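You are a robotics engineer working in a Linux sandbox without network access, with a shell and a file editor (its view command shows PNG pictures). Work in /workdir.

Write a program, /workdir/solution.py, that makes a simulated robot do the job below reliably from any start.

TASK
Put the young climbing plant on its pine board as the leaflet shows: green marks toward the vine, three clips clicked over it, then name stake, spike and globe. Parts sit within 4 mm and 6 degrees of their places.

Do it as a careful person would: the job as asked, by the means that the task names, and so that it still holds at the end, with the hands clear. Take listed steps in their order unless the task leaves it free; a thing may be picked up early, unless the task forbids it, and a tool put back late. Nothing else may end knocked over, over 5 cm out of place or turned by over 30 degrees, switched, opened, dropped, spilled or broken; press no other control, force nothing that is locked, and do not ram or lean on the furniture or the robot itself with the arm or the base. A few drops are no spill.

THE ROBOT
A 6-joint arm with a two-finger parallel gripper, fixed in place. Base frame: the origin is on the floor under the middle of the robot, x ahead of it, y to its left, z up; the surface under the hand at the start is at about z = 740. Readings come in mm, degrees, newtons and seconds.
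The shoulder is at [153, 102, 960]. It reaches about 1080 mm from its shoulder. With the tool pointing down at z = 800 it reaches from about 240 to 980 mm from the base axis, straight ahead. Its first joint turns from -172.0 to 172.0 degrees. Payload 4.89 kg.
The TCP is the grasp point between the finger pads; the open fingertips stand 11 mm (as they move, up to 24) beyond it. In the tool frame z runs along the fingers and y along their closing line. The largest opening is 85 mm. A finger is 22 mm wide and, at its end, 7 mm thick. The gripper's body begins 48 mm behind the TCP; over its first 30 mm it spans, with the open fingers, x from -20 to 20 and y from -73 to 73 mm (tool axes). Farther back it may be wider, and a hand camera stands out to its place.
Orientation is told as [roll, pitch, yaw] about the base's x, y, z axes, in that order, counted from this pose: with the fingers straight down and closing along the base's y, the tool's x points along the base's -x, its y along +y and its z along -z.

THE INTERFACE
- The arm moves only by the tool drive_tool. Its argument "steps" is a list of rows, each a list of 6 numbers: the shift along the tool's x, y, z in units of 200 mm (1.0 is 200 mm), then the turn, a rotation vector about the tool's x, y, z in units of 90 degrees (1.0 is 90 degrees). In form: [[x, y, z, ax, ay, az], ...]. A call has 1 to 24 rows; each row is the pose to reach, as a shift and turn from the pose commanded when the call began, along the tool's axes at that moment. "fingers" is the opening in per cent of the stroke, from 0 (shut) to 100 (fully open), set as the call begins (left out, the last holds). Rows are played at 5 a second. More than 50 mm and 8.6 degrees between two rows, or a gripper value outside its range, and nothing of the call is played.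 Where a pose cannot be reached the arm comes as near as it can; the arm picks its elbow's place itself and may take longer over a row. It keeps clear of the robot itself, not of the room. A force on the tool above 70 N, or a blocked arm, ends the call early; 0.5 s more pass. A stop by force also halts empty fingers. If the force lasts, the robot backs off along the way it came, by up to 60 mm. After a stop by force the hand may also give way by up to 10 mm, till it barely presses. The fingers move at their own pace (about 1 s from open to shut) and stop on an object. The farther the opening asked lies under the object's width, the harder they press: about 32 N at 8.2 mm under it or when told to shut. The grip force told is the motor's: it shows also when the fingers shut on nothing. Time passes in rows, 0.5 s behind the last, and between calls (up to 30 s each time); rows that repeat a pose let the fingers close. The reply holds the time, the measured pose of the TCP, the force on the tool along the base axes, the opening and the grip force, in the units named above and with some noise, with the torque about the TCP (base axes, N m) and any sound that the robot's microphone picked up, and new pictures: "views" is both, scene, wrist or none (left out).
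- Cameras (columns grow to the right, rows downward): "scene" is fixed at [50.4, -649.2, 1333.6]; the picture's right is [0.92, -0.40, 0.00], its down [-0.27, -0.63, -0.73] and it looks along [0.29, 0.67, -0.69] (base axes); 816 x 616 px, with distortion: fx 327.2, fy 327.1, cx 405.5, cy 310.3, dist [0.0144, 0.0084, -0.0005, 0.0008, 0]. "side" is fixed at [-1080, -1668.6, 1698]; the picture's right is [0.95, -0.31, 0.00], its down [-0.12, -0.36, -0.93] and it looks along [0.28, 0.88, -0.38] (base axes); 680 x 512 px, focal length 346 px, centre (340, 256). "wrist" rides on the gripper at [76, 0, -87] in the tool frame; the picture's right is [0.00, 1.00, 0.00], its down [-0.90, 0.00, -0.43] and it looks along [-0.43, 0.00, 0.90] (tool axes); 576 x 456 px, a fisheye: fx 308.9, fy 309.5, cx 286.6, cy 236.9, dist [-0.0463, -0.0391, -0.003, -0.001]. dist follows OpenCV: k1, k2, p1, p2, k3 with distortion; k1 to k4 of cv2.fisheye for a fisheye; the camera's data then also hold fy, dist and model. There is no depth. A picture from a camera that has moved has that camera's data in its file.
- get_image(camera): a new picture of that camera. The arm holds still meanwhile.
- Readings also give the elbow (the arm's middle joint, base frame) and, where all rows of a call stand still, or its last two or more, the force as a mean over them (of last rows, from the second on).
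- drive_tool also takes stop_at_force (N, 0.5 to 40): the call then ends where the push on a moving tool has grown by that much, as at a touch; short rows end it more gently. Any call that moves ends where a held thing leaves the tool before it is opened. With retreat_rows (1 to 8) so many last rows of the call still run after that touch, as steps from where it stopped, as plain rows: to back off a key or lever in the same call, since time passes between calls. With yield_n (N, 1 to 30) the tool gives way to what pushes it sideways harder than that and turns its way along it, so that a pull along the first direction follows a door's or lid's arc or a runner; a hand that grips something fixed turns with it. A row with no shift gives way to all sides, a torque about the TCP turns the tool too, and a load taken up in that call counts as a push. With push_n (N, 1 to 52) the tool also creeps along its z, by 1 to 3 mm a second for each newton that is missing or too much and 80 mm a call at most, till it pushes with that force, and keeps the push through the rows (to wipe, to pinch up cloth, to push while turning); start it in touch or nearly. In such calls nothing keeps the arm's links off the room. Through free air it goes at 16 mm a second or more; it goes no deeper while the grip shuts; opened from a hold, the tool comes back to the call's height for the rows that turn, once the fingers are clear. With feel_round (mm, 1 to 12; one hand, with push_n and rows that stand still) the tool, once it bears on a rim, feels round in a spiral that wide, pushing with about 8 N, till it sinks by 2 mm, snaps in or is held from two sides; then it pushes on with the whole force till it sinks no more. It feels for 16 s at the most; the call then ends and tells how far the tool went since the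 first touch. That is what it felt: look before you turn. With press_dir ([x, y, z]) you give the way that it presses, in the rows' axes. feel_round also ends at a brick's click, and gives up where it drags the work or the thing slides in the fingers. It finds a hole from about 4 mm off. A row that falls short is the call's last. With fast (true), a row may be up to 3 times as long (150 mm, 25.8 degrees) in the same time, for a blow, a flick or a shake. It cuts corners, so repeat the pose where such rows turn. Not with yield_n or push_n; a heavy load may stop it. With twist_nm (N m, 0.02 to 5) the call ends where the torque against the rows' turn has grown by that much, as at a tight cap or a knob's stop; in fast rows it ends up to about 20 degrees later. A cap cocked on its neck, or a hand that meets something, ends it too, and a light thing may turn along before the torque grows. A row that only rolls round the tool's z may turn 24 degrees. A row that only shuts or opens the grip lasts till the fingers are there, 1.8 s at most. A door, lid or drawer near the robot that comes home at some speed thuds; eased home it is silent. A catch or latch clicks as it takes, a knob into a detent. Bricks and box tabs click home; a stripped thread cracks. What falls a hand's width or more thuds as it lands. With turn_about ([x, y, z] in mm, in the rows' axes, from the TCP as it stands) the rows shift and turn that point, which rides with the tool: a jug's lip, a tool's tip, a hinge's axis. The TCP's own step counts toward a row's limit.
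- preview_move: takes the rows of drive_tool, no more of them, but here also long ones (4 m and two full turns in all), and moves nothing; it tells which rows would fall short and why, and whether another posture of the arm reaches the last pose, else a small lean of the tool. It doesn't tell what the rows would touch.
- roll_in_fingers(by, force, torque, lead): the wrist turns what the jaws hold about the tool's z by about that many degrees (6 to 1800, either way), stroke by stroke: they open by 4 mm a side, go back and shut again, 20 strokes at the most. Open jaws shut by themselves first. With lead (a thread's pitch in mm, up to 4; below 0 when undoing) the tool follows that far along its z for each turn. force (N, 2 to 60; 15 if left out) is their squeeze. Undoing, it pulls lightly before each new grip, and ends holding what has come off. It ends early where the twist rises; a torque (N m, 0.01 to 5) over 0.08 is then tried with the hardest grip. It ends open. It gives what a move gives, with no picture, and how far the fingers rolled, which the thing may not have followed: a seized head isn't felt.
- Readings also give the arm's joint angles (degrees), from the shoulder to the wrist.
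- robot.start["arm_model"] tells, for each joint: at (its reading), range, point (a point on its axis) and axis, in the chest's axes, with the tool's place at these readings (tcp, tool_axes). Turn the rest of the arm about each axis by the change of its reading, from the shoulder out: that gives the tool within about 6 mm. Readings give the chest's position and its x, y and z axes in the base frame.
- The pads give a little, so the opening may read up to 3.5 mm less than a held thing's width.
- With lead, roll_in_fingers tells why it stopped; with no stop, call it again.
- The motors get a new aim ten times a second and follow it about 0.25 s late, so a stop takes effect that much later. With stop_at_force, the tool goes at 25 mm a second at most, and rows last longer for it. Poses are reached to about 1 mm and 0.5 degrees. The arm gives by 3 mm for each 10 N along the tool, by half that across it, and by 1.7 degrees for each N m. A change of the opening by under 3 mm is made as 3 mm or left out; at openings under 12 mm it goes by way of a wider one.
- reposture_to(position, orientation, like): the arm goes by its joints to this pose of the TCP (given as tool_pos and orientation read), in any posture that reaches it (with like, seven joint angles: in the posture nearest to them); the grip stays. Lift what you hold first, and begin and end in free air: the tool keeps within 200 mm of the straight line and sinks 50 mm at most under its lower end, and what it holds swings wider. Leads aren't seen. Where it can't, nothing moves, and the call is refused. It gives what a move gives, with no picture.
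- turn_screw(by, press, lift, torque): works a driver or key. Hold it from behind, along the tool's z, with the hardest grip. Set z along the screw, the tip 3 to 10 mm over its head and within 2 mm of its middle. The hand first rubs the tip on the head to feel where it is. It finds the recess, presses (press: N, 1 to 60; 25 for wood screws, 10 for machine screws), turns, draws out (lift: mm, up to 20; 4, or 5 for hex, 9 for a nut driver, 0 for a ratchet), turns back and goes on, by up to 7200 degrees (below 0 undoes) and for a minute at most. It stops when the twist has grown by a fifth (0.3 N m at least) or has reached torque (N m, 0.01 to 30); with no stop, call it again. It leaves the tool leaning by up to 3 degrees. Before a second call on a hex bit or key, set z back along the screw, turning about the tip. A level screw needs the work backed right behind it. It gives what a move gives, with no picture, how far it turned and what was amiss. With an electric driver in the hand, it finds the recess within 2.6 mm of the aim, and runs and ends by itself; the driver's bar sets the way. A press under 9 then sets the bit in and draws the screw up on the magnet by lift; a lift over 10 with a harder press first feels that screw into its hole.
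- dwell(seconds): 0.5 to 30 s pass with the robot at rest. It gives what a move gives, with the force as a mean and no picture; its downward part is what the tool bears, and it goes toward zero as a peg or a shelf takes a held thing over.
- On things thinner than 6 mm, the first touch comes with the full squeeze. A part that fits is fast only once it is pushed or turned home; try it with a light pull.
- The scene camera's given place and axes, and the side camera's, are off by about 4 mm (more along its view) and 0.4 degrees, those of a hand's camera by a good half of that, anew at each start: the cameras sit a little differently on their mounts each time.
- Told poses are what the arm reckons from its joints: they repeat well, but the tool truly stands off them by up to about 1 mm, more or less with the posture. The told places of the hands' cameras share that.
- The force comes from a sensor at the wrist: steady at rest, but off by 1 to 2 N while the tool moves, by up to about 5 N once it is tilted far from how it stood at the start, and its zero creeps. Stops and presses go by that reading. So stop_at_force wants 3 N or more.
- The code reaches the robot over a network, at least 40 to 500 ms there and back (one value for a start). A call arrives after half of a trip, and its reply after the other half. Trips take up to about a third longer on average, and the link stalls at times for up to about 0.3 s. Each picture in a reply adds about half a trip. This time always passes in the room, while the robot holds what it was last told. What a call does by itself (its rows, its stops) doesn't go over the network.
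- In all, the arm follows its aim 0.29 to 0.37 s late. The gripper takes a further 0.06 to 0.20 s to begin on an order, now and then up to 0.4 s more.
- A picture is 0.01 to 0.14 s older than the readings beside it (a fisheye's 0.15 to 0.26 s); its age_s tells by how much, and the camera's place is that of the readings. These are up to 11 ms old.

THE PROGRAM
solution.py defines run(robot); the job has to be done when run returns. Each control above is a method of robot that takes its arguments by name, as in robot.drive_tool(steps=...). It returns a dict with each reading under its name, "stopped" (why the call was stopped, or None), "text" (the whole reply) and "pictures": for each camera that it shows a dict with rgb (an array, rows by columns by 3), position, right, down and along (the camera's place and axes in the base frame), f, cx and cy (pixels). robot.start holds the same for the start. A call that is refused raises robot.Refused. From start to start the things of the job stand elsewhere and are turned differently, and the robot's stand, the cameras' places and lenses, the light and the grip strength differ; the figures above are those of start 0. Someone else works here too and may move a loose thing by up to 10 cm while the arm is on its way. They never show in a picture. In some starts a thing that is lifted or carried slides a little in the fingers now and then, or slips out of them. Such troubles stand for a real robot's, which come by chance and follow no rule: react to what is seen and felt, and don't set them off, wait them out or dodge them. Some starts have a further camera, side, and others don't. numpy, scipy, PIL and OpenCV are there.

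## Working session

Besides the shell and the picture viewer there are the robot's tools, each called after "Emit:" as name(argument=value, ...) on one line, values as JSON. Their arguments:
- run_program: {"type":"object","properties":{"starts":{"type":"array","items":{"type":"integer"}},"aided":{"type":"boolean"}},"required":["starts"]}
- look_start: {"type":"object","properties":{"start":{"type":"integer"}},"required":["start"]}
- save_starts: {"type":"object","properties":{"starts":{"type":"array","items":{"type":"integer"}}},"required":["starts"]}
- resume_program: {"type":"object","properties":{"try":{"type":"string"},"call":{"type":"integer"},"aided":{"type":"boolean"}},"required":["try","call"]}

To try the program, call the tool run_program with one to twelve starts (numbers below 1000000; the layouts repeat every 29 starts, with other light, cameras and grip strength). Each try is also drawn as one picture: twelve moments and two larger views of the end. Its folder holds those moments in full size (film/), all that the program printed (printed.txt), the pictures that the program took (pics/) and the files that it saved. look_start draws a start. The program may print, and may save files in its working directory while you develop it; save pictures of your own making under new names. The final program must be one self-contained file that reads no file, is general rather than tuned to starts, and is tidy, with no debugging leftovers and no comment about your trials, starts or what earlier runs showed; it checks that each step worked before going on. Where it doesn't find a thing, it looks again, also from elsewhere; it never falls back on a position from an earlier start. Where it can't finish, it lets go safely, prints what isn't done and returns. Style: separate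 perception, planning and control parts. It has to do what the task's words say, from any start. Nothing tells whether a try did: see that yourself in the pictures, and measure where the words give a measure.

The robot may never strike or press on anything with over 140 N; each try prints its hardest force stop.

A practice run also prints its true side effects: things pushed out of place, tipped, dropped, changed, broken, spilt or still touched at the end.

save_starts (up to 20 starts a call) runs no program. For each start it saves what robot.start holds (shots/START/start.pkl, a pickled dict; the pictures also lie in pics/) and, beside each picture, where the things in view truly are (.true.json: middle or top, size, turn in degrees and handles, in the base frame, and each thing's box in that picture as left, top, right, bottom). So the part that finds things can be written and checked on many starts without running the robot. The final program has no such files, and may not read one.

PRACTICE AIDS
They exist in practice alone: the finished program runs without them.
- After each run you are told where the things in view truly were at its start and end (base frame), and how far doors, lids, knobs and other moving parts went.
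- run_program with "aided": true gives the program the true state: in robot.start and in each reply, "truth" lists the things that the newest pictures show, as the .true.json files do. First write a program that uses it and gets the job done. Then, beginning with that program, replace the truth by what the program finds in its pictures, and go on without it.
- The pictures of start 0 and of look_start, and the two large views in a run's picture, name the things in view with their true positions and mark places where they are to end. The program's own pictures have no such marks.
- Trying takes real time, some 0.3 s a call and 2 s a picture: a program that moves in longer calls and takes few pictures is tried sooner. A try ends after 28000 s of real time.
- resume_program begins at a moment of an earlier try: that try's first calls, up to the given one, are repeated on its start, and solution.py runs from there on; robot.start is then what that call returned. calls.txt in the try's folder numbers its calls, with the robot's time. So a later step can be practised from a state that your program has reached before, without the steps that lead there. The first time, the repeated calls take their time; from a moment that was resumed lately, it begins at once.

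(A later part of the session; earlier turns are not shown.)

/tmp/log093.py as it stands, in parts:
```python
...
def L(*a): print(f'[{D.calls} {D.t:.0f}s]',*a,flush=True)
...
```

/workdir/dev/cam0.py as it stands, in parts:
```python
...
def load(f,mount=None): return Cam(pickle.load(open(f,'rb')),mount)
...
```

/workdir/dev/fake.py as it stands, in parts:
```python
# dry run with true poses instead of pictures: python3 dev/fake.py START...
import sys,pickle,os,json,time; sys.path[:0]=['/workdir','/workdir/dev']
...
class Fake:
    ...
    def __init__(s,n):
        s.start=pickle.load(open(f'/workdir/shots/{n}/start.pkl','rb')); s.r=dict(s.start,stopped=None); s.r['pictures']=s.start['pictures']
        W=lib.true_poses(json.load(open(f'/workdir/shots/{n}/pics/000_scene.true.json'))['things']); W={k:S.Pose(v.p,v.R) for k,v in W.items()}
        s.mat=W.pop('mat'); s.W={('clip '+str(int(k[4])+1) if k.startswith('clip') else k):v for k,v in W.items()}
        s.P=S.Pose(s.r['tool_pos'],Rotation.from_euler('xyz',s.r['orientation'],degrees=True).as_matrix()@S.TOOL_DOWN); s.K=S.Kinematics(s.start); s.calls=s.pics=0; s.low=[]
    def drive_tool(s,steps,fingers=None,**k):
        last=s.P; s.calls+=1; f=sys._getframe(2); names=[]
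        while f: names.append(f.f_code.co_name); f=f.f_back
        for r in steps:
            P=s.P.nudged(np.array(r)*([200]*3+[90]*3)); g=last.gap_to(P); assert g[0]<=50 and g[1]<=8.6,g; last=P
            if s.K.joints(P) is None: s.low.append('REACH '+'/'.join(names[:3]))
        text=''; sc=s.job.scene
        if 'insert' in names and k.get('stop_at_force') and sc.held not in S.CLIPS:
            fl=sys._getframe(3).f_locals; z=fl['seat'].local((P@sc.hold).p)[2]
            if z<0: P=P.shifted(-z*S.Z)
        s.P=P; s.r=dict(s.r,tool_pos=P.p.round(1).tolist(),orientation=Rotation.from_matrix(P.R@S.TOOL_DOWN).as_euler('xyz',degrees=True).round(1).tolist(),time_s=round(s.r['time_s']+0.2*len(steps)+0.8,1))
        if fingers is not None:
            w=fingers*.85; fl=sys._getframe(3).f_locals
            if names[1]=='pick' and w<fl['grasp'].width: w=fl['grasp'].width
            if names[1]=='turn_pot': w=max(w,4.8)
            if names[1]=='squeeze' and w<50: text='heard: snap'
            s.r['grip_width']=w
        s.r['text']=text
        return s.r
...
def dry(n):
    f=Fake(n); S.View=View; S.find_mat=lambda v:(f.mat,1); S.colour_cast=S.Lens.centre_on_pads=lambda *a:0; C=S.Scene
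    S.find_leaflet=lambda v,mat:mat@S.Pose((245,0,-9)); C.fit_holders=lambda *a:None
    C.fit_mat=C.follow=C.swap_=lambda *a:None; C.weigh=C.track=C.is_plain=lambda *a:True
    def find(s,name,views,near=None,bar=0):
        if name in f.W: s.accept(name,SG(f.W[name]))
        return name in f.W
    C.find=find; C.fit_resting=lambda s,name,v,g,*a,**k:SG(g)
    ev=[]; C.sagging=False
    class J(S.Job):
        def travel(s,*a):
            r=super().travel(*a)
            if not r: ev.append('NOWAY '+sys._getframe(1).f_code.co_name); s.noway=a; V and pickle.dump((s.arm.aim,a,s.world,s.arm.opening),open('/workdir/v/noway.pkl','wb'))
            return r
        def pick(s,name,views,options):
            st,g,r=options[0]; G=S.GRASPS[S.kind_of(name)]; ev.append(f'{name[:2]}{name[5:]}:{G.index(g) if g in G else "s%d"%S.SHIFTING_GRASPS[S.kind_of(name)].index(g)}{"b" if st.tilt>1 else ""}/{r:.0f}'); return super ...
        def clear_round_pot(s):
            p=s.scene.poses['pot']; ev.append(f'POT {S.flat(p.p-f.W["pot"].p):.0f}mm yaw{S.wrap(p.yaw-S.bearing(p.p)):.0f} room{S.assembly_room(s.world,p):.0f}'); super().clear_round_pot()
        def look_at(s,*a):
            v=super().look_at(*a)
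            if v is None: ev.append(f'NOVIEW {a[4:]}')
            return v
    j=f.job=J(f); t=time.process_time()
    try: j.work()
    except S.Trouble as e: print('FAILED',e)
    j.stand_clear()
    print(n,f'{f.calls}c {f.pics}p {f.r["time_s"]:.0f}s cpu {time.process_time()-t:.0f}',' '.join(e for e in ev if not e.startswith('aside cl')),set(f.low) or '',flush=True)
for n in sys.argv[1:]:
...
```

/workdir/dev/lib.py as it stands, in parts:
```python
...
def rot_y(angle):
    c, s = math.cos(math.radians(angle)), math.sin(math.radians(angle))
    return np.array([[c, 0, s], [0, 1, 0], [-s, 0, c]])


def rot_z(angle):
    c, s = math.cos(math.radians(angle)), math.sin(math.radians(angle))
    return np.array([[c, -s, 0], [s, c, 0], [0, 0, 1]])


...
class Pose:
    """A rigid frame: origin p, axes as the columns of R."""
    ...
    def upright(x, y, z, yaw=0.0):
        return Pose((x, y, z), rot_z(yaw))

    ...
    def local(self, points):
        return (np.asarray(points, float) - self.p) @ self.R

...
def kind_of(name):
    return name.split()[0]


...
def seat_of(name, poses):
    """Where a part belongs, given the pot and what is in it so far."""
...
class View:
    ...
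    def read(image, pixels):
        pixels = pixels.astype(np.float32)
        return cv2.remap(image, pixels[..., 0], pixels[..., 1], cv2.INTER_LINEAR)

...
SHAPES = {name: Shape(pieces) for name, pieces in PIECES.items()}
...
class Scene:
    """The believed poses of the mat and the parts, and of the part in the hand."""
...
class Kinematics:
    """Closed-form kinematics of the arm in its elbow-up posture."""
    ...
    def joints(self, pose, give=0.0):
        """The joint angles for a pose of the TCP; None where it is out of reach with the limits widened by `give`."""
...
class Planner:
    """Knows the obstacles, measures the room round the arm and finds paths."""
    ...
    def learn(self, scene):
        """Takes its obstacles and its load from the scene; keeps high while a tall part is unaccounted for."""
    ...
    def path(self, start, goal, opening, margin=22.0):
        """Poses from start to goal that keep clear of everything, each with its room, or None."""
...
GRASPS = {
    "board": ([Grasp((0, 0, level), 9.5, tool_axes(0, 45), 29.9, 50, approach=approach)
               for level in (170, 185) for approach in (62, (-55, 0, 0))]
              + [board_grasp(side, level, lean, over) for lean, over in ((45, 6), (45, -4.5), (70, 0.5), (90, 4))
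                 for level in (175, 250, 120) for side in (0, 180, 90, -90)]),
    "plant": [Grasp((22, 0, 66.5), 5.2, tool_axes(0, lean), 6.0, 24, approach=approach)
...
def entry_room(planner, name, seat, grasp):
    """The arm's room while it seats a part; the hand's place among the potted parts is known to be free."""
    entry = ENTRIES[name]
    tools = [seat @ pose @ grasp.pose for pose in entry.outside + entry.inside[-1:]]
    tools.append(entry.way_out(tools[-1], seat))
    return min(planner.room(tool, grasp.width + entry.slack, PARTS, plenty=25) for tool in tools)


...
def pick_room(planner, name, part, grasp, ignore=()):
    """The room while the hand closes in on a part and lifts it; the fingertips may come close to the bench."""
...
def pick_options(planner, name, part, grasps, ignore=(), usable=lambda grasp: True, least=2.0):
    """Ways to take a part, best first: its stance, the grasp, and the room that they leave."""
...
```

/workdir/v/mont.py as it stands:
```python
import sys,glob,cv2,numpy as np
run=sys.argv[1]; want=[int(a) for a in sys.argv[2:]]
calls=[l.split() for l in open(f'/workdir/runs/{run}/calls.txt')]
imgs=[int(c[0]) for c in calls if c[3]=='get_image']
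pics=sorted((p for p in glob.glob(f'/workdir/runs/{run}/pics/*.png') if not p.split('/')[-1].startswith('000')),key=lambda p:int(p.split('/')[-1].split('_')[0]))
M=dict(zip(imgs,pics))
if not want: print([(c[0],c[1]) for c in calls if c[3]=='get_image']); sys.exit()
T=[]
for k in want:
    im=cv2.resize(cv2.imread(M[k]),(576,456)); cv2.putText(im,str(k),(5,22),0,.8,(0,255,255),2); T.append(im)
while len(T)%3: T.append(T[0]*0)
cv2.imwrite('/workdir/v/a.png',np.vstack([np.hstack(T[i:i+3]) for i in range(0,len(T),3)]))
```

Emit:
run_program(starts=[1027,1028,1029,1030,1031,1032,1033,1034,1035,1036,1037,1038])

```text
start 1027: the program ran to its end; ended at 768 s after 335 calls; force stops 0; side effects: none; picture: runs/110_start1027/film.png
truly, at the start (base frame, mm): filled nursery pot middle [599.0, -198.0, 811.0], turned -55.0 degrees; notched pine board middle [420.0, 50.0, 767.0], turned 0.0 degrees; young climbing plant middle [568.0, 90.0, 918.0], turned -90.0 degrees; white name stake middle [438.0, -510.0, 797.0], turned -90.0 degrees; clay watering spike middle [436.0, -454.0, 788.0], turned -10.0 degrees; blue watering globe middle [550.0, -545.0, 797.0], turned -175.0 degrees; green vine clip middle [674.0, -406.0, 756.0], turned -89.0 degrees; green vine clip middle [525.0, -381.0, 756.0], turned 20.0 degrees; green vine clip middle [447.0, -590.0, 753.0], turned 104.0 degrees; staking kit board middle [530.0, -160.0, 761.0], turned -90.0 degrees; staking leaflet middle [869.0, -327.0, 873.0], turned -93.0 degrees
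truly, at the end (base frame, mm): filled nursery pot middle [634.0, -210.0, 811.0], turned -19.0 degrees; notched pine board middle [644.0, -182.0, 979.0], turned -19.0 degrees; young climbing plant middle [632.0, -217.0, 980.0], turned -19.0 degrees; white name stake middle [578.0, -225.0, 868.0], turned -19.0 degrees; clay watering spike middle [670.0, -251.0, 843.0], turned 125.0 degrees; blue watering globe middle [671.0, -251.0, 892.0], turned -65.0 degrees; green vine clip middle [640.0, -194.0, 994.0], turned -19.0 degrees; green vine clip middle [640.0, -194.0, 924.0], turned -19.0 degrees; green vine clip middle [640.0, -194.0, 1064.0], turned -19.0 degrees
truly, parts that move: mailer right front ear turns from 90 (shut) to 0 (open) degrees: -0 at the start, -0 to -0 on the way, -0 at the end; mailer right inner wall turns from 90 (shut) to 0 (open) degrees: 0 at the start, 0 to 0 on the way, 0 at the end; mailer left front ear turns from 90 (shut) to 0 (open) degrees: -0 at the start, -0 to -0 on the way, -0 at the end; mailer front wall turns from 90 (shut) to 0 (open) degrees: 0 at the start, 0 to 0 on the way, 0 at the end; mailer left inner wall turns from 90 (shut) to 0 (open) degrees: 0 at the start, 0 to 0 on the way, 0 at the end; mailer left outer wall turns from 90 (shut) to 0 (open) degrees: -0 at the start, -0 to -0 on the way, -0 at the end

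start 1028: the program ran to its end; ended at 687 s after 380 calls; force stops 0; side effects: none; picture: runs/110_start1028/film.png
truly, at the start (base frame, mm): filled nursery pot middle [807.0, -131.0, 811.0], turned 140.0 degrees; notched pine board middle [510.0, -57.0, 767.0], turned 44.0 degrees; young climbing plant middle [587.0, 76.0, 918.0], turned -46.0 degrees; white name stake middle [914.0, -444.0, 797.0], turned -46.0 degrees; clay watering spike middle [875.0, -405.0, 788.0], turned -24.0 degrees; blue watering globe middle [1058.0, -270.0, 797.0], turned 97.0 degrees; green vine clip middle [766.0, 4.0, 756.0], turned 77.0 degrees; green vine clip middle [852.0, -302.0, 756.0], turned 123.0 degrees; green vine clip middle [790.0, -305.0, 756.0], turned -72.0 degrees
truly, at the end (base frame, mm): filled nursery pot middle [805.0, -130.0, 811.0], turned -9.0 degrees; notched pine board middle [809.0, -101.0, 979.0], turned -9.0 degrees; young climbing plant middle [804.0, -138.0, 980.0], turned -9.0 degrees; white name stake middle [753.0, -155.0, 868.0], turned -9.0 degrees; clay watering spike middle [847.0, -165.0, 843.0], turned 59.0 degrees; blue watering globe middle [848.0, -164.0, 892.0], turned 143.0 degrees; green vine clip middle [807.0, -114.0, 994.0], turned -9.0 degrees; green vine clip middle [807.0, -114.0, 1064.0], turned -9.0 degrees; green vine clip middle [807.0, -114.0, 924.0], turned -9.0 degrees
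truly, parts that move: mailer front wall turns from 90 (shut) to 0 (open) degrees: 0 at the start, 0 to 0 on the way, 0 at the end; mailer left front ear turns from 90 (shut) to 0 (open) degrees: -0 at the start, -0 to -0 on the way, -0 at the end; mailer left outer wall turns from 90 (shut) to 0 (open) degrees: -0 at the start, -0 to -0 on the way, -0 at the end; mailer left inner wall turns from 90 (shut) to 0 (open) degrees: 0 at the start, 0 to 0 on the way, 0 at the end; mailer right front ear turns from 90 (shut) to 0 (open) degrees: -0 at the start, -0 to -0 on the way, -0 at the end; mailer right inner wall turns from 90 (shut) to 0 (open) degrees: 0 at the start, 0 to 0 on the way, 0 at the end; mailer right outer wall turns from 90 (shut) to 0 (open) degrees: -0 at the start, -0 to -0 on the way, -0 at the end

start 1029: the program ran to its end; ended at 883 s after 521 calls; force stops 0; side effects: none; picture: runs/110_start1029/film.png
truly, at the start (base frame, mm): filled nursery pot middle [575.0, -260.0, 811.0], turned -90.0 degrees; notched pine board middle [420.0, -50.0, 767.0], turned 0.0 degrees; young climbing plant middle [568.0, -10.0, 918.0], turned -90.0 degrees; white name stake middle [438.0, -610.0, 797.0], turned -90.0 degrees; clay watering spike middle [450.0, -717.0, 754.0], turned -176.0 degrees; blue watering globe middle [569.0, -598.0, 797.0], turned 139.0 degrees; green vine clip middle [478.0, -409.0, 756.0], turned -13.0 degrees; green vine clip middle [513.0, -499.0, 756.0], turned 96.0 degrees; green vine clip middle [396.0, -441.0, 756.0], turned 164.0 degrees; staking kit board middle [530.0, -260.0, 761.0], turned -90.0 degrees
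truly, at the end (base frame, mm): filled nursery pot middle [601.0, -253.0, 811.0], turned -43.0 degrees; notched pine board middle [621.0, -232.0, 979.0], turned -43.0 degrees; young climbing plant middle [596.0, -260.0, 980.0], turned -46.0 degrees; white name stake middle [545.0, -246.0, 868.0], turned -42.0 degrees; clay watering spike middle [617.0, -306.0, 843.0], turned 9.0 degrees; blue watering globe middle [617.0, -306.0, 892.0], turned -134.0 degrees; green vine clip middle [612.0, -241.0, 924.0], turned -43.0 degrees; green vine clip middle [612.0, -241.0, 1064.0], turned -43.0 degrees; green vine clip middle [612.0, -241.0, 994.0], turned -43.0 degrees
truly, parts that move: mailer right front ear turns from 90 (shut) to 0 (open) degrees: -0 at the start, -0 to -0 on the way, -0 at the end; mailer front wall turns from 90 (shut) to 0 (open) degrees: 0 at the start, 0 to 0 on the way, 0 at the end; mailer left front ear turns from 90 (shut) to 0 (open) degrees: -0 at the start, -0 to -0 on the way, -0 at the end
clip 3: the clip 3 does not go in

start 1030: the program ran to its end; ended at 753 s after 390 calls; force stops 0; side effects: none; picture: runs/110_start1030/film.png
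truly, at the start (base frame, mm): filled nursery pot middle [674.0, 45.0, 811.0], turned -149.0 degrees; notched pine board middle [403.0, 49.0, 767.0], turned 45.0 degrees; young climbing plant middle [472.0, 179.0, 919.0], turned -13.0 degrees; white name stake middle [812.0, -334.0, 797.0], turned -45.0 degrees; clay watering spike middle [798.0, -78.0, 788.0], turned -110.0 degrees; blue watering globe middle [847.0, -246.0, 797.0], turned -129.0 degrees; green vine clip middle [753.0, -385.0, 754.0], turned 151.0 degrees; green vine clip middle [764.0, -229.0, 756.0], turned 124.0 degrees; green vine clip middle [877.0, -68.0, 756.0], turned 87.0 degrees; staking kit board middle [629.0, -21.0, 761.0], turned -45.0 degrees
truly, at the end (base frame, mm): filled nursery pot middle [676.0, 45.0, 811.0], turned 3.0 degrees; notched pine board middle [674.0, 74.0, 979.0], turned 3.0 degrees; young climbing plant middle [677.0, 36.0, 980.0], turned 4.0 degrees; white name stake middle [631.0, 9.0, 868.0], turned 3.0 degrees; clay watering spike middle [725.0, 20.0, 843.0], turned -71.0 degrees; blue watering globe middle [726.0, 20.0, 892.0], turned -26.0 degrees; green vine clip middle [675.0, 62.0, 1064.0], turned 3.0 degrees; green vine clip middle [675.0, 62.0, 994.0], turned 3.0 degrees; green vine clip middle [675.0, 62.0, 924.0], turned 3.0 degrees

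start 1031: the program ran to its end; ended at 682 s after 345 calls; force stops 0; side effects: none; picture: runs/110_start1031/film.png
truly, at the start (base frame, mm): filled nursery pot middle [611.0, 248.0, 811.0], turned 168.0 degrees; notched pine board middle [330.0, 250.0, 767.0], turned 47.0 degrees; young climbing plant middle [401.0, 386.0, 918.0], turned -43.0 degrees; white name stake middle [755.0, -116.0, 797.0], turned -43.0 degrees; clay watering spike middle [659.0, 37.0, 788.0], turned -104.0 degrees; blue watering globe middle [836.0, -8.0, 797.0], turned 152.0 degrees; green vine clip middle [738.0, 34.0, 756.0], turned 60.0 degrees; green vine clip middle [544.0, 47.0, 756.0], turned -53.0 degrees; green vine clip middle [626.0, -64.0, 756.0], turned -61.0 degrees; staking kit board middle [559.0, 189.0, 761.0], turned -43.0 degrees
truly, at the end (base frame, mm): filled nursery pot middle [604.0, 253.0, 811.0], turned 25.0 degrees; notched pine board middle [592.0, 280.0, 979.0], turned 25.0 degrees; young climbing plant middle [607.0, 246.0, 980.0], turned 26.0 degrees; white name stake middle [577.0, 203.0, 868.0], turned 26.0 degrees; clay watering spike middle [659.0, 249.0, 843.0], turned 24.0 degrees; blue watering globe middle [658.0, 249.0, 892.0], turned -98.0 degrees; green vine clip middle [598.0, 268.0, 924.0], turned 25.0 degrees; green vine clip middle [598.0, 268.0, 994.0], turned 25.0 degrees; green vine clip middle [598.0, 268.0, 1064.0], turned 25.0 degrees

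start 1032: the program ran to its end; ended at 797 s after 398 calls; force stops 0; side effects: none; picture: runs/110_start1032/film.png
truly, at the start (base frame, mm): filled nursery pot middle [456.0, 501.0, 811.0], turned -43.0 degrees; notched pine board middle [197.0, 533.0, 767.0], turned 47.0 degrees; young climbing plant middle [270.0, 668.0, 918.0], turned -43.0 degrees; white name stake middle [617.0, 161.0, 797.0], turned -43.0 degrees; clay watering spike middle [590.0, 411.0, 788.0], turned 123.0 degrees; blue watering globe middle [723.0, 190.0, 797.0], turned 47.0 degrees; green vine clip middle [267.0, 539.0, 756.0], turned -121.0 degrees; green vine clip middle [308.0, 532.0, 756.0], turned 44.0 degrees; green vine clip middle [594.0, 76.0, 753.0], turned 138.0 degrees; staking kit board middle [425.0, 468.0, 761.0], turned -43.0 degrees
truly, at the end (base frame, mm): filled nursery pot middle [455.0, 502.0, 811.0], turned 60.0 degrees; notched pine board middle [429.0, 516.0, 979.0], turned 60.0 degrees; young climbing plant middle [461.0, 498.0, 980.0], turned 61.0 degrees; white name stake middle [461.0, 444.0, 868.0], turned 60.0 degrees; clay watering spike middle [502.0, 530.0, 843.0], turned -157.0 degrees; blue watering globe middle [502.0, 530.0, 892.0], turned 178.0 degrees; green vine clip middle [441.0, 510.0, 994.0], turned 60.0 degrees; green vine clip middle [441.0, 510.0, 924.0], turned 60.0 degrees; green vine clip middle [441.0, 510.0, 1064.0], turned 60.0 degrees
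truly, parts that move: mailer front wall turns from 90 (shut) to 0 (open) degrees: 0 at the start, 0 to 0 on the way, 0 at the end
board: it slipped out of the fingers

start 1033: the program ran to its end; ended at 695 s after 370 calls; force stops 0; side effects: none; picture: runs/110_start1033/film.png
truly, at the start (base frame, mm): filled nursery pot middle [510.0, -614.0, 811.0], turned 9.0 degrees; notched pine board middle [320.0, -350.0, 767.0], turned 0.0 degrees; young climbing plant middle [468.0, -310.0, 918.0], turned -90.0 degrees; white name stake middle [338.0, -910.0, 797.0], turned -90.0 degrees; clay watering spike middle [430.0, -761.0, 788.0], turned -34.0 degrees; blue watering globe middle [534.0, -828.0, 797.0], turned -37.0 degrees; green vine clip middle [385.0, -438.0, 756.0], turned -89.0 degrees; green vine clip middle [278.0, -685.0, 756.0], turned 112.0 degrees; green vine clip middle [377.0, -708.0, 756.0], turned 142.0 degrees; staking kit board middle [430.0, -560.0, 761.0], turned -90.0 degrees
truly, at the end (base frame, mm): filled nursery pot middle [509.0, -615.0, 811.0], turned -54.0 degrees; notched pine board middle [533.0, -597.0, 979.0], turned -54.0 degrees; young climbing plant middle [502.0, -619.0, 980.0], turned -53.0 degrees; white name stake middle [454.0, -596.0, 868.0], turned -54.0 degrees; clay watering spike middle [514.0, -669.0, 843.0], turned 24.0 degrees; blue watering globe middle [515.0, -669.0, 892.0], turned 9.0 degrees; green vine clip middle [523.0, -605.0, 994.0], turned -54.0 degrees; green vine clip middle [523.0, -605.0, 1064.0], turned -54.0 degrees; green vine clip middle [523.0, -605.0, 924.0], turned -54.0 degrees

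start 1034: the program ran to its end; ended at 722 s after 375 calls; force stops 0; side effects: none; picture: runs/110_start1034/film.png
truly, at the start (base frame, mm): filled nursery pot middle [774.0, -58.0, 811.0], turned -149.0 degrees; notched pine board middle [446.0, 9.0, 767.0], turned 44.0 degrees; young climbing plant middle [524.0, 141.0, 918.0], turned -46.0 degrees; white name stake middle [851.0, -379.0, 797.0], turned -46.0 degrees; clay watering spike middle [777.0, -235.0, 788.0], turned -34.0 degrees; blue watering globe middle [966.0, -230.0, 797.0], turned 145.0 degrees; green vine clip middle [837.0, -470.0, 754.0], turned -117.0 degrees; green vine clip middle [695.0, -205.0, 756.0], turned 21.0 degrees; green vine clip middle [617.0, -206.0, 756.0], turned 85.0 degrees
truly, at the end (base frame, mm): filled nursery pot middle [775.0, -58.0, 811.0], turned 0.0 degrees; notched pine board middle [775.0, -28.0, 979.0], turned 0.0 degrees; young climbing plant middle [775.0, -65.0, 980.0], turned 1.0 degrees; white name stake middle [728.0, -91.0, 868.0], turned 0.0 degrees; clay watering spike middle [823.0, -84.0, 843.0], turned 67.0 degrees; blue watering globe middle [824.0, -84.0, 892.0], turned -145.0 degrees; green vine clip middle [775.0, -41.0, 1064.0], turned 0.0 degrees; green vine clip middle [775.0, -41.0, 924.0], turned 0.0 degrees; green vine clip middle [775.0, -41.0, 994.0], turned 0.0 degrees
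truly, parts that move: mailer right front ear turns from 90 (shut) to 0 (open) degrees: -0 at the start, -0 to -0 on the way, -0 at the end; mailer front wall turns from 90 (shut) to 0 (open) degrees: 0 at the start, 0 to 0 on the way, 0 at the end; mailer left front ear turns from 90 (shut) to 0 (open) degrees: -0 at the start, -0 to -0 on the way, -0 at the end

start 1035: the simulator could not run this start; take another

start 1036: the program ran to its end; ended at 769 s after 375 calls; force stops 0; side effects: none; picture: runs/110_start1036/film.png
truly, at the start (base frame, mm): filled nursery pot middle [828.0, -85.0, 811.0], turned -45.0 degrees; notched pine board middle [570.0, -45.0, 767.0], turned 45.0 degrees; young climbing plant middle [647.0, 88.0, 918.0], turned -45.0 degrees; white name stake middle [977.0, -430.0, 797.0], turned -45.0 degrees; clay watering spike middle [919.0, -228.0, 788.0], turned 32.0 degrees; blue watering globe middle [1004.0, -341.0, 797.0], turned 119.0 degrees; green vine clip middle [956.0, -123.0, 756.0], turned -144.0 degrees; green vine clip middle [932.0, -457.0, 756.0], turned -17.0 degrees; green vine clip middle [845.0, -243.0, 756.0], turned 144.0 degrees
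truly, at the end (base frame, mm): filled nursery pot middle [828.0, -85.0, 811.0], turned -11.0 degrees; notched pine board middle [834.0, -57.0, 979.0], turned -10.0 degrees; young climbing plant middle [828.0, -93.0, 980.0], turned -11.0 degrees; white name stake middle [777.0, -110.0, 868.0], turned -11.0 degrees; clay watering spike middle [870.0, -122.0, 843.0], turned 68.0 degrees; blue watering globe middle [871.0, -122.0, 892.0], turned -151.0 degrees; green vine clip middle [832.0, -69.0, 924.0], turned -10.0 degrees; green vine clip middle [832.0, -69.0, 1064.0], turned -10.0 degrees; green vine clip middle [832.0, -69.0, 994.0], turned -10.0 degrees
truly, parts that move: mailer right front ear turns from 90 (shut) to 0 (open) degrees: -0 at the start, -0 to -0 on the way, -0 at the end; mailer right inner wall turns from 90 (shut) to 0 (open) degrees: 0 at the start, 0 to 0 on the way, 0 at the end; mailer right outer wall turns from 90 (shut) to 0 (open) degrees: -0 at the start, -0 to -0 on the way, -0 at the end; mailer front wall turns from 90 (shut) to 0 (open) degrees: 0 at the start, 0 to 0 on the way, 0 at the end; mailer left front ear turns from 90 (shut) to 0 (open) degrees: -0 at the start, -0 to -0 on the way, -0 at the end; mailer left inner wall turns from 90 (shut) to 0 (open) degrees: 0 at the start, 0 to 0 on the way, 0 at the end; mailer left outer wall turns from 90 (shut) to 0 (open) degrees: -0 at the start, -0 to -0 on the way, -0 at the end

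start 1037: the program ran to its end; ended at 333 s after 143 calls; force stops 0; side effects: none; picture: runs/110_start1037/film.png
truly, at the start (base frame, mm): filled nursery pot middle [600.0, -107.0, 811.0], turned 32.0 degrees; notched pine board middle [420.0, 141.0, 767.0], turned 1.0 degrees; young climbing plant middle [568.0, 184.0, 918.0], turned -89.0 degrees; white name stake middle [448.0, -418.0, 797.0], turned -89.0 degrees; clay watering spike middle [562.0, -284.0, 788.0], turned -175.0 degrees; blue watering globe middle [605.0, -418.0, 797.0], turned -125.0 degrees; green vine clip middle [666.0, -308.0, 756.0], turned -126.0 degrees; green vine clip middle [414.0, -162.0, 756.0], turned 98.0 degrees; green vine clip middle [478.0, -378.0, 756.0], turned -64.0 degrees; staking kit board middle [534.0, -67.0, 761.0], turned -89.0 degrees
truly, at the end (base frame, mm): filled nursery pot middle [632.0, -111.0, 811.0], turned -13.0 degrees; notched pine board middle [348.0, 121.0, 746.0], turned 3.0 degrees; young climbing plant middle [568.0, 184.0, 918.0], turned -89.0 degrees; white name stake middle [447.0, -418.0, 797.0], turned -89.0 degrees; clay watering spike middle [562.0, -284.0, 788.0], turned -175.0 degrees; blue watering globe middle [605.0, -418.0, 797.0], turned -125.0 degrees; green vine clip middle [474.0, -273.0, 756.0], turned -91.0 degrees; green vine clip middle [469.0, -149.0, 756.0], turned -48.0 degrees; green vine clip middle [478.0, -378.0, 756.0], turned -64.0 degrees
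board: it slipped out of the fingers
board: the board cannot be grasped where it is
board: the board cannot be grasped where it is
board: the board cannot be grasped where it is
board: the board cannot be grasped where it is
Not done: board, plant, clip 1, clip 2, clip 3, stake, spike, globe

start 1038: the program ran to its end; ended at 754 s after 339 calls; force stops 0; side effects: none; picture: runs/110_start1038/film.png
truly, at the start (base frame, mm): filled nursery pot middle [732.0, 11.0, 811.0], turned -45.0 degrees; notched pine board middle [474.0, 49.0, 767.0], turned 45.0 degrees; young climbing plant middle [550.0, 182.0, 918.0], turned -45.0 degrees; white name stake middle [882.0, -334.0, 797.0], turned -45.0 degrees; clay watering spike middle [804.0, -83.0, 788.0], turned -58.0 degrees; blue watering globe middle [1016.0, -268.0, 797.0], turned -52.0 degrees; green vine clip middle [831.0, -234.0, 756.0], turned -68.0 degrees; green vine clip middle [630.0, -123.0, 756.0], turned -66.0 degrees; green vine clip middle [801.0, -316.0, 756.0], turned -116.0 degrees; staking kit board middle [700.0, -21.0, 761.0], turned -45.0 degrees
truly, at the end (base frame, mm): filled nursery pot middle [732.0, 15.0, 811.0], turned 9.0 degrees; notched pine board middle [727.0, 45.0, 979.0], turned 9.0 degrees; young climbing plant middle [734.0, 7.0, 980.0], turned 10.0 degrees; white name stake middle [691.0, -25.0, 868.0], turned 9.0 degrees; clay watering spike middle [783.0, -4.0, 843.0], turned -56.0 degrees; blue watering globe middle [784.0, -4.0, 892.0], turned 42.0 degrees; green vine clip middle [729.0, 32.0, 994.0], turned 9.0 degrees; green vine clip middle [729.0, 32.0, 1064.0], turned 9.0 degrees; green vine clip middle [729.0, 32.0, 924.0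], turned 9.0 degrees
truly, parts that move: mailer left front ear turns from 90 (shut) to 0 (open) degrees: -0 at the start, -0 to -0 on the way, -0 at the end; mailer front wall turns from 90 (shut) to 0 (open) degrees: 0 at the start, 0 to 0 on the way, 0 at the end; mailer left inner wall turns from 90 (shut) to 0 (open) degrees: 0 at the start, 0 to 0 on the way, 0 at the end; mailer left outer wall turns from 90 (shut) to 0 (open) degrees: -0 at the start, -0 to -0 on the way, -0 at the end; mailer right front ear turns from 90 (shut) to 0 (open) degrees: -0 at the start, -0 to -0 on the way, -0 at the end; mailer right inner wall turns from 90 (shut) to 0 (open) degrees: 0 at the start, 0 to 0 on the way, 0 at the end; mailer right outer wall turns from 90 (shut) to 0 (open) degrees: -0 at the start, -0 to -0 on the way, -0 at the end
```

View /workdir/runs/110_start1037/film.png

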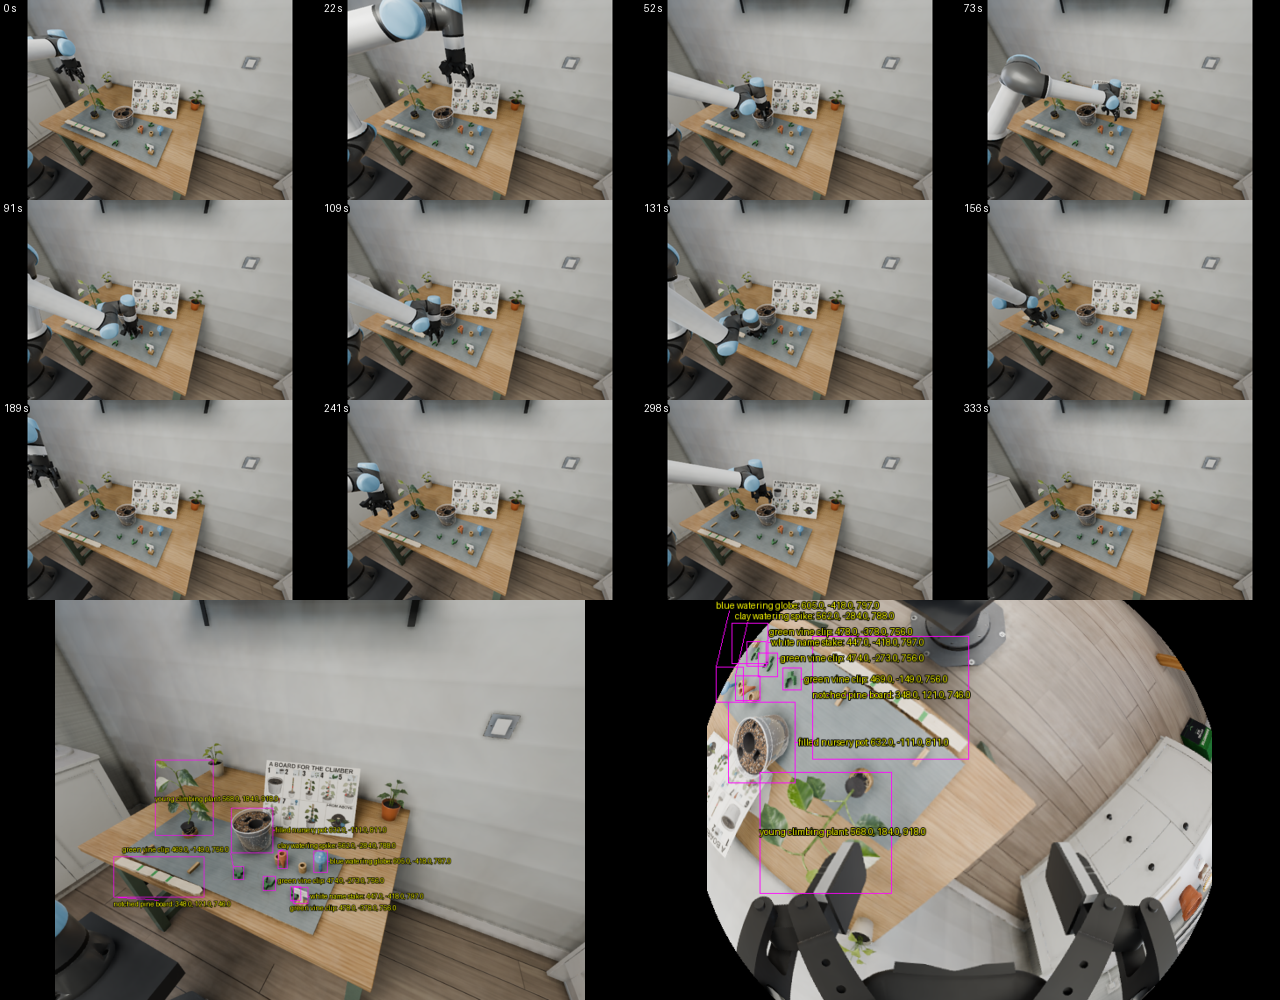

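```bash
cd /workdir; python3 v/mont.py 110_start1037; sed -n 78,104p runs/110_start1037/calls.txt | tr '\n' ';'; grep -l "^board: it slipped" runs/0[6-9]*/printed.txt runs/1*/printed.txt | wc -l; for f in $(grep -l "^board: it slipped" runs/0[6-9]*/printed.txt runs/1*/printed.txt); do echo $f; grep -B2 -A14 -m1 "^board: it slipped" $f | grep "move.*w \|FALLEN board ok\|find board ok" | cut -c1-150 | sed -n '1,2p;$p'; done 2>/dev/null | head -70
```

```text
[('3', '3.2'), ('5', '9.7'), ('7', '16.2'), ('9', '18.3'), ('11', '20.4'), ('13', '22.6'), ('15', '38.9'), ('17', '42.5'), ('20', '48.8'), ('27', '65.8'), ('29', '69.4'), ('31', '73.3'), ('34', '77.2'), ('41', '87.4'), ('43', '90.8'), ('51', '102.6'), ('54', '107.0'), ('61', '117.3'), ('63', '123.0'), ('71', '139.3'), ('74', '145.6'), ('81', '155.7'), ('86', '174.9'), ('88', '177.1'), ('90', '179.2'), ('92', '181.4'), ('94', '185.0'), ('96', '188.8'), ('98', '192.6'), ('100', '198.8'), ('102', '202.2'), ('104', '205.4'), ('106', '209.2'), ('108', '226.8'), ('110', '230.4'), ('112', '234.5'), ('114', '237.8'), ('116', '241.0'), ('118', '244.8'), ('120', '262.8'), ('122', '266.4'), ('124', '270.5'), ('126', '273.9'), ('128', '277.1'), ('130', '280.9'), ('132', '298.2'), ('134', '301.8'), ('136', '305.9'), ('138', '309.2'), ('140', '312.4'), ('142', '316.2')]
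78 151.5 s drive_tool;79 153.7 s drive_tool;80 155.6 s drive_tool;81 155.7 s get_image;82 158.9 s drive_tool;83 169.8 s drive_tool;84 172.7 s drive_tool;85 174.6 s drive_tool;86 174.9 s get_image;87 177.0 s drive_tool;88 177.1 s get_image;89 179.1 s drive_tool;90 179.2 s get_image;91 181.3 s drive_tool;92 181.4 s get_image;93 184.9 s drive_tool;94 185.0 s get_image;95 188.7 s drive_tool;96 188.8 s get_image;97 192.5 s drive_tool;98 192.6 s get_image;99 198.8 s drive_tool;100 198.8 s get_image;101 202.1 s drive_tool;102 202.2 s get_image;103 205.3 s drive_tool;104 205.4 s get_image;8
runs/085_start140/printed.txt
[109 241s]  move travel<seat F [-0.6 -2.1 -3.1] w 0.0 g 19.2 p [522.1, -70.0, 967.8] stopped in row 5: the held thing left the tool; the commanded pos
[110 253s]  move line<withdraw<get_clear_of_dropped F [-0.2 -0.9  0.1] w 0.0 g 19.1 p [376.8, 152.9, 887.1] 
[138 311s]  move line<pick<pick F [-0.4 -1.9 -2.9] w 31.2 g 28.4 p [484.2, -44.8, 849.8] 
runs/088_start1011/printed.txt
runs/092_start1013/printed.txt
[65 174s]  move grip<pick<pick F [ 0.3  0.  -0.7] w 30.0 g 28.6 p [509.7, 9.7, 776.5] 
[66 177s]  move line<pick<pick F [ 0.9 -0.5 -0.9] w 0.0 g 8.7 p [509.8, 9.3, 836.3] stopped in row 7: the held thing left the tool; the commanded pose
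[94 247s]  move grip<pick<pick F [ 0.1 -0.1 -0.6] w 30.4 g 28.9 p [511.1, 1.2, 776.6] 
runs/092_start176/printed.txt
[61 170s]  move grip<pick<pick F [ 1.3 -1.1  6.3] w 31.2 g 30.7 p [447.2, 1.0, 776.0] 
[62 173s]  move line<pick<pick F [ 1.4 -1.6  2.9] w 0.0 g 25.0 p [447.1, 1.1, 846.5] stopped in row 8: the held thing left the tool; the commanded pos
[91 260s]  move travel<seat F [ 0.9 -0.5 -3.8] w 30.5 g 30.6 p [775.5, -42.7, 1074.1] 
runs/105_start215/printed.txt
[82 196s]  move travel<seat F [ 0.2 -0.8  0.2] w 0.0 g 19.8 p [393.7, -169.3, 870.2] stopped in row 14: the held thing left the tool; the commanded po
[83 206s]  move line<withdraw<get_clear_of_dropped F [-0.1 -0.7  0.5] w 0.0 g 20.1 p [531.0, -44.9, 835.2] 
[115 316s] FALLEN board ok 0.48/52 0.62 e[ 173.7 -271.7  896.7] y-63.0 t50/0 up[0.14, -0.63, 0.77] refind<search
runs/106_start1017/printed.txt
runs/110_start1032/printed.txt
runs/110_start1037/printed.txt
```

```bash
cd /workdir && python3 - <<'EOF'
s=open('dev/fake.py').read()
s=s.replace("""            if s.K.joints(P) is None""","""            sc=s.job.scene
            if sc.held: s.log.setdefault(sc.held,[]).append(sc.mat.local((P@sc.hold)(S.SHAPES[S.kind_of(sc.held)].centre)))
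            if s.K.joints(P) is None""").replace("s.low=[]","s.low=[]; s.log={}")
s=s.replace("""    print(n,f'{f.calls}c""","""    pickle.dump(f.log,open(f'/workdir/v/carry{n}.pkl','wb'))
    print(n,f'{f.calls}c""")
open('dev/carry.py','w').write(s)
EOF
cat > v/t110.py <<'EOF'
import pickle,numpy as np,glob,collections
tot=collections.defaultdict(list)
for n in range(29):
    try: L=pickle.load(open(f'/workdir/v/carry{n}.pkl','rb'))
    except FileNotFoundError: continue
    out=[]
    for k,P in L.items():
        P=np.array(P); d=np.r_[0,np.linalg.norm(np.diff(P,axis=0),axis=1)]; d[d>60]=0
        f=(d*(P[:,0]<-140)).sum()/d.sum(); tot[k.split()[0]].append(f)
        if k=='board' or P[:,0].min()<-160: out.append(f'{k}:{P[:,0].min():.0f}/{f:.2f}/z{P[:,2].max():.0f}')
    print(n,*out)
print({k:round(float(np.mean(v)),2) for k,v in tot.items()})
EOF
export OMP_NUM_THREADS=1 OPENBLAS_NUM_THREADS=1
(python3 dev/carry.py $(seq 0 2 28) > v/st_a.txt 2>&1 &) ; python3 dev/carry.py $(seq 1 2 27) > v/st_b.txt 2>&1; sleep 45; python3 v/t110.py
```

```text
0 board:-122/0.00/z355 clip 3:-167/0.09/z315
1 board:-109/0.00/z406
2 board:-140/0.02/z529 clip 2:-174/0.23/z245 spike:-198/0.24/z193
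3 board:-109/0.00/z379
4 board:-109/0.00/z428 spike:-197/0.25/z223
5 board:-110/0.00/z380 clip 3:-171/0.12/z315
6 board:-109/0.00/z355
7 board:-135/0.00/z358
8 board:-109/0.00/z384
9 board:-179/0.26/z371 spike:-187/0.20/z481
10 board:-109/0.00/z367 clip 3:-170/0.11/z315
11 board:-109/0.00/z412
12 board:-121/0.00/z383
13 clip 2:-207/0.15/z491 board:-109/0.00/z455
14 board:-119/0.00/z355
15 board:-109/0.00/z363 clip 2:-168/0.19/z245
16 board:-117/0.00/z355
17 clip 2:-161/0.10/z245 board:-135/0.00/z355 clip 1:-171/0.15/z420 clip 3:-172/0.18/z315
18 clip 1:-166/0.09/z229 board:-109/0.00/z355
19 clip 2:-252/0.20/z245 clip 3:-161/0.07/z315 board:-109/0.00/z406
20 board:-109/0.00/z366
21 board:-122/0.00/z376
22 board:-109/0.00/z359
23 board:-109/0.00/z407 plant:-183/0.12/z325
24 board:-151/0.07/z450 spike:-161/0.11/z176
25 board:-109/0.00/z355
26 board:-118/0.00/z360
27 clip 2:-161/0.19/z245 board:-172/0.10/z450 clip 1:-165/0.12/z245
{'clip': 0.04, 'board': 0.02, 'plant': 0.0, 'stake': 0.0, 'spike': 0.03, 'globe': 0.0}
```

```bash
cd /workdir && cat > /tmp/g.py <<'EOF'
import sys,pickle,json; sys.path[:0]=['/workdir','/workdir/dev']
import numpy as np, solution as S, lib
np.set_printoptions(precision=1,suppress=True)
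st=pickle.load(open('/workdir/shots/22/start.pkl','rb'))
sc=S.Scene(); sc.mat=S.Pose.upright(534,-67,749,1); sc.leaflet=sc.mat@S.Pose((245,0,-9))
U=S.Pose.upright
def board(x,y,z,yaw,face=1):
    R=S.rot_z(yaw+90)@S.rot_y(90)@S.rot_z(0 if face>0 else 180); return S.Pose(np.array([x,y,z])-200*R[:,2],R)
sc.poses=dict(pot=U(632,-111,749,77),plant=U(560,184,749,1),stake=U(447,-418,753,1),spike=U(562,-284,749,0),globe=U(605,-418,749,0))
sc.poses.update({'clip 1':U(474,-273,756,0),'clip 2':U(469,-149,756,42),'clip 3':U(478,-378,756,26)})
pl=S.Planner(S.Kinematics(st)); G=S.GRASPS['board']
for x in (336,342,348,354,358):
  for face in (1,-1):
    sc.poses['board']=b=board(x,121,746,3 if x==348 else 1,face); pl.learn(sc); seat=S.seat_of('board',sc.poses)
    ok=[g for g in G if S.entry_room(pl,'board',seat,g)>0]
    print(x,face,b.R[2,0].round(1),'entry ok',len(ok),'of',len(G),'options',[(G.index(g),round(r)) for _,g,r in S.pick_options(pl,'board',b,ok)],
      'without floor',[G.index(g) for g in ok if S.pick_room(pl,'board',b,g,['floor'])>2])
EOF
python3 /tmp/g.py; grep -n "RESTS" -A12 src/35_search.py | sed -n 1,30p; grep -n "def ground" -A8 src/*.py
```

```text
336 1 -1.0 entry ok 27 of 52 options [] without floor [0, 1, 2, 3, 4, 8, 12, 16, 20, 24, 28, 32, 36]
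336 -1 1.0 entry ok 27 of 52 options [] without floor [5, 9, 17, 21, 33]
342 1 -1.0 entry ok 27 of 52 options [] without floor [0, 1, 2, 3, 4, 8, 12, 16, 20, 24, 28, 32, 36]
342 -1 1.0 entry ok 27 of 52 options [] without floor [5, 9, 17, 21, 33]
348 1 -1.0 entry ok 27 of 52 options [] without floor [0, 1, 2, 3, 4, 8, 12, 16, 20, 24, 28, 32, 36]
348 -1 1.0 entry ok 27 of 52 options [] without floor [5, 9, 17, 21, 33]
354 1 -1.0 entry ok 27 of 52 options [] without floor [0, 1, 2, 3, 4, 8, 12, 16, 20, 24, 28, 32, 36]
354 -1 1.0 entry ok 27 of 52 options [] without floor [5, 9, 17, 21, 33]
358 1 -1.0 entry ok 27 of 52 options [] without floor [0, 1, 2, 3, 4, 8, 12, 16, 20, 24, 28, 32, 36]
358 -1 1.0 entry ok 27 of 52 options [] without floor [5, 9, 17, 21, 33]
40:RESTS = {
41-    "pot": [(Pose(), 7.5, CLUES["pot"])],
42-    "board": [(Pose((-200, 0, 18), rot_y(90)), 2.0, CLUES["board"])],
43-    "plant": [(Pose(), 6.0, CLUES["plant"])],
44-    "clip": [(Pose((0, 0, 7)), 7.5, CLUES["clip"])],
45-    "stake": [(Pose((-44, 0, 4.25), rot_y(72.8) @ rot_z(-90)), 6.0, CLUES["stake"]),
46-              (Pose((-44, 0, 1), rot_y(90)), 6.0, CLUES["stake"])],
47-    "spike": [(Pose(), 360, CLUES["spike"]), (Pose((-39, 0, 4), rot_y(79)), 7.5, CLUES["lying spike"])],
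48-    "globe": [(Pose(), 360, CLUES["globe"]), (Pose((-48, 0, 5), rot_y(75)), 7.5, CLUES["globe"])],
49-}
50-
51-
52-def ground(spots):
--
89:        for rest, turn, clues in RESTS[kind]:
90-            best = np.full(self.spots.shape[:2], -np.inf, np.float32)
91-            yaws = np.zeros_like(best)
92-            for yaw in np.arange(0, 360, turn):
93-                score = np.zeros_like(best)
94-                for material, inside, outside in clues:
95-                    for points, sign in ((inside, 1), (outside, -1)):
96-                        for point in rest(points) @ rot_z(yaw).T:
97-                            key = material, 6 * round(max(point[2], 0) / 6)
98-                            if key not in layers:
99-                                layers[key] = self.layer(MATERIALS[material], key[1])[0].astype(np.float32)
100-                            score += self.shifted(layers[key], point) * (sign / len(points) / len(clues))
101-                yaws[score > best] = yaw
src/35_search.py:52:def ground(spots):
src/35_search.py-53-    """The bench's height under points given in the mat's frame, eased over the mat's edge."""
src/35_search.py-54-    return -MAT_THICK * ramp((np.abs(spots[..., :2]) - MAT_HALF).max(axis=-1), -6, 14)
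src/35_search.py-55-
src/35_search.py-56-
src/35_search.py-57-class Chart:
src/35_search.py-58-    """A patch of the bench seen from above, pieced together from several views."""
src/35_search.py-59-
src/35_search.py-60-    def __init__(self, views, frame, middle, half, step, things=(), stepped=True):
```

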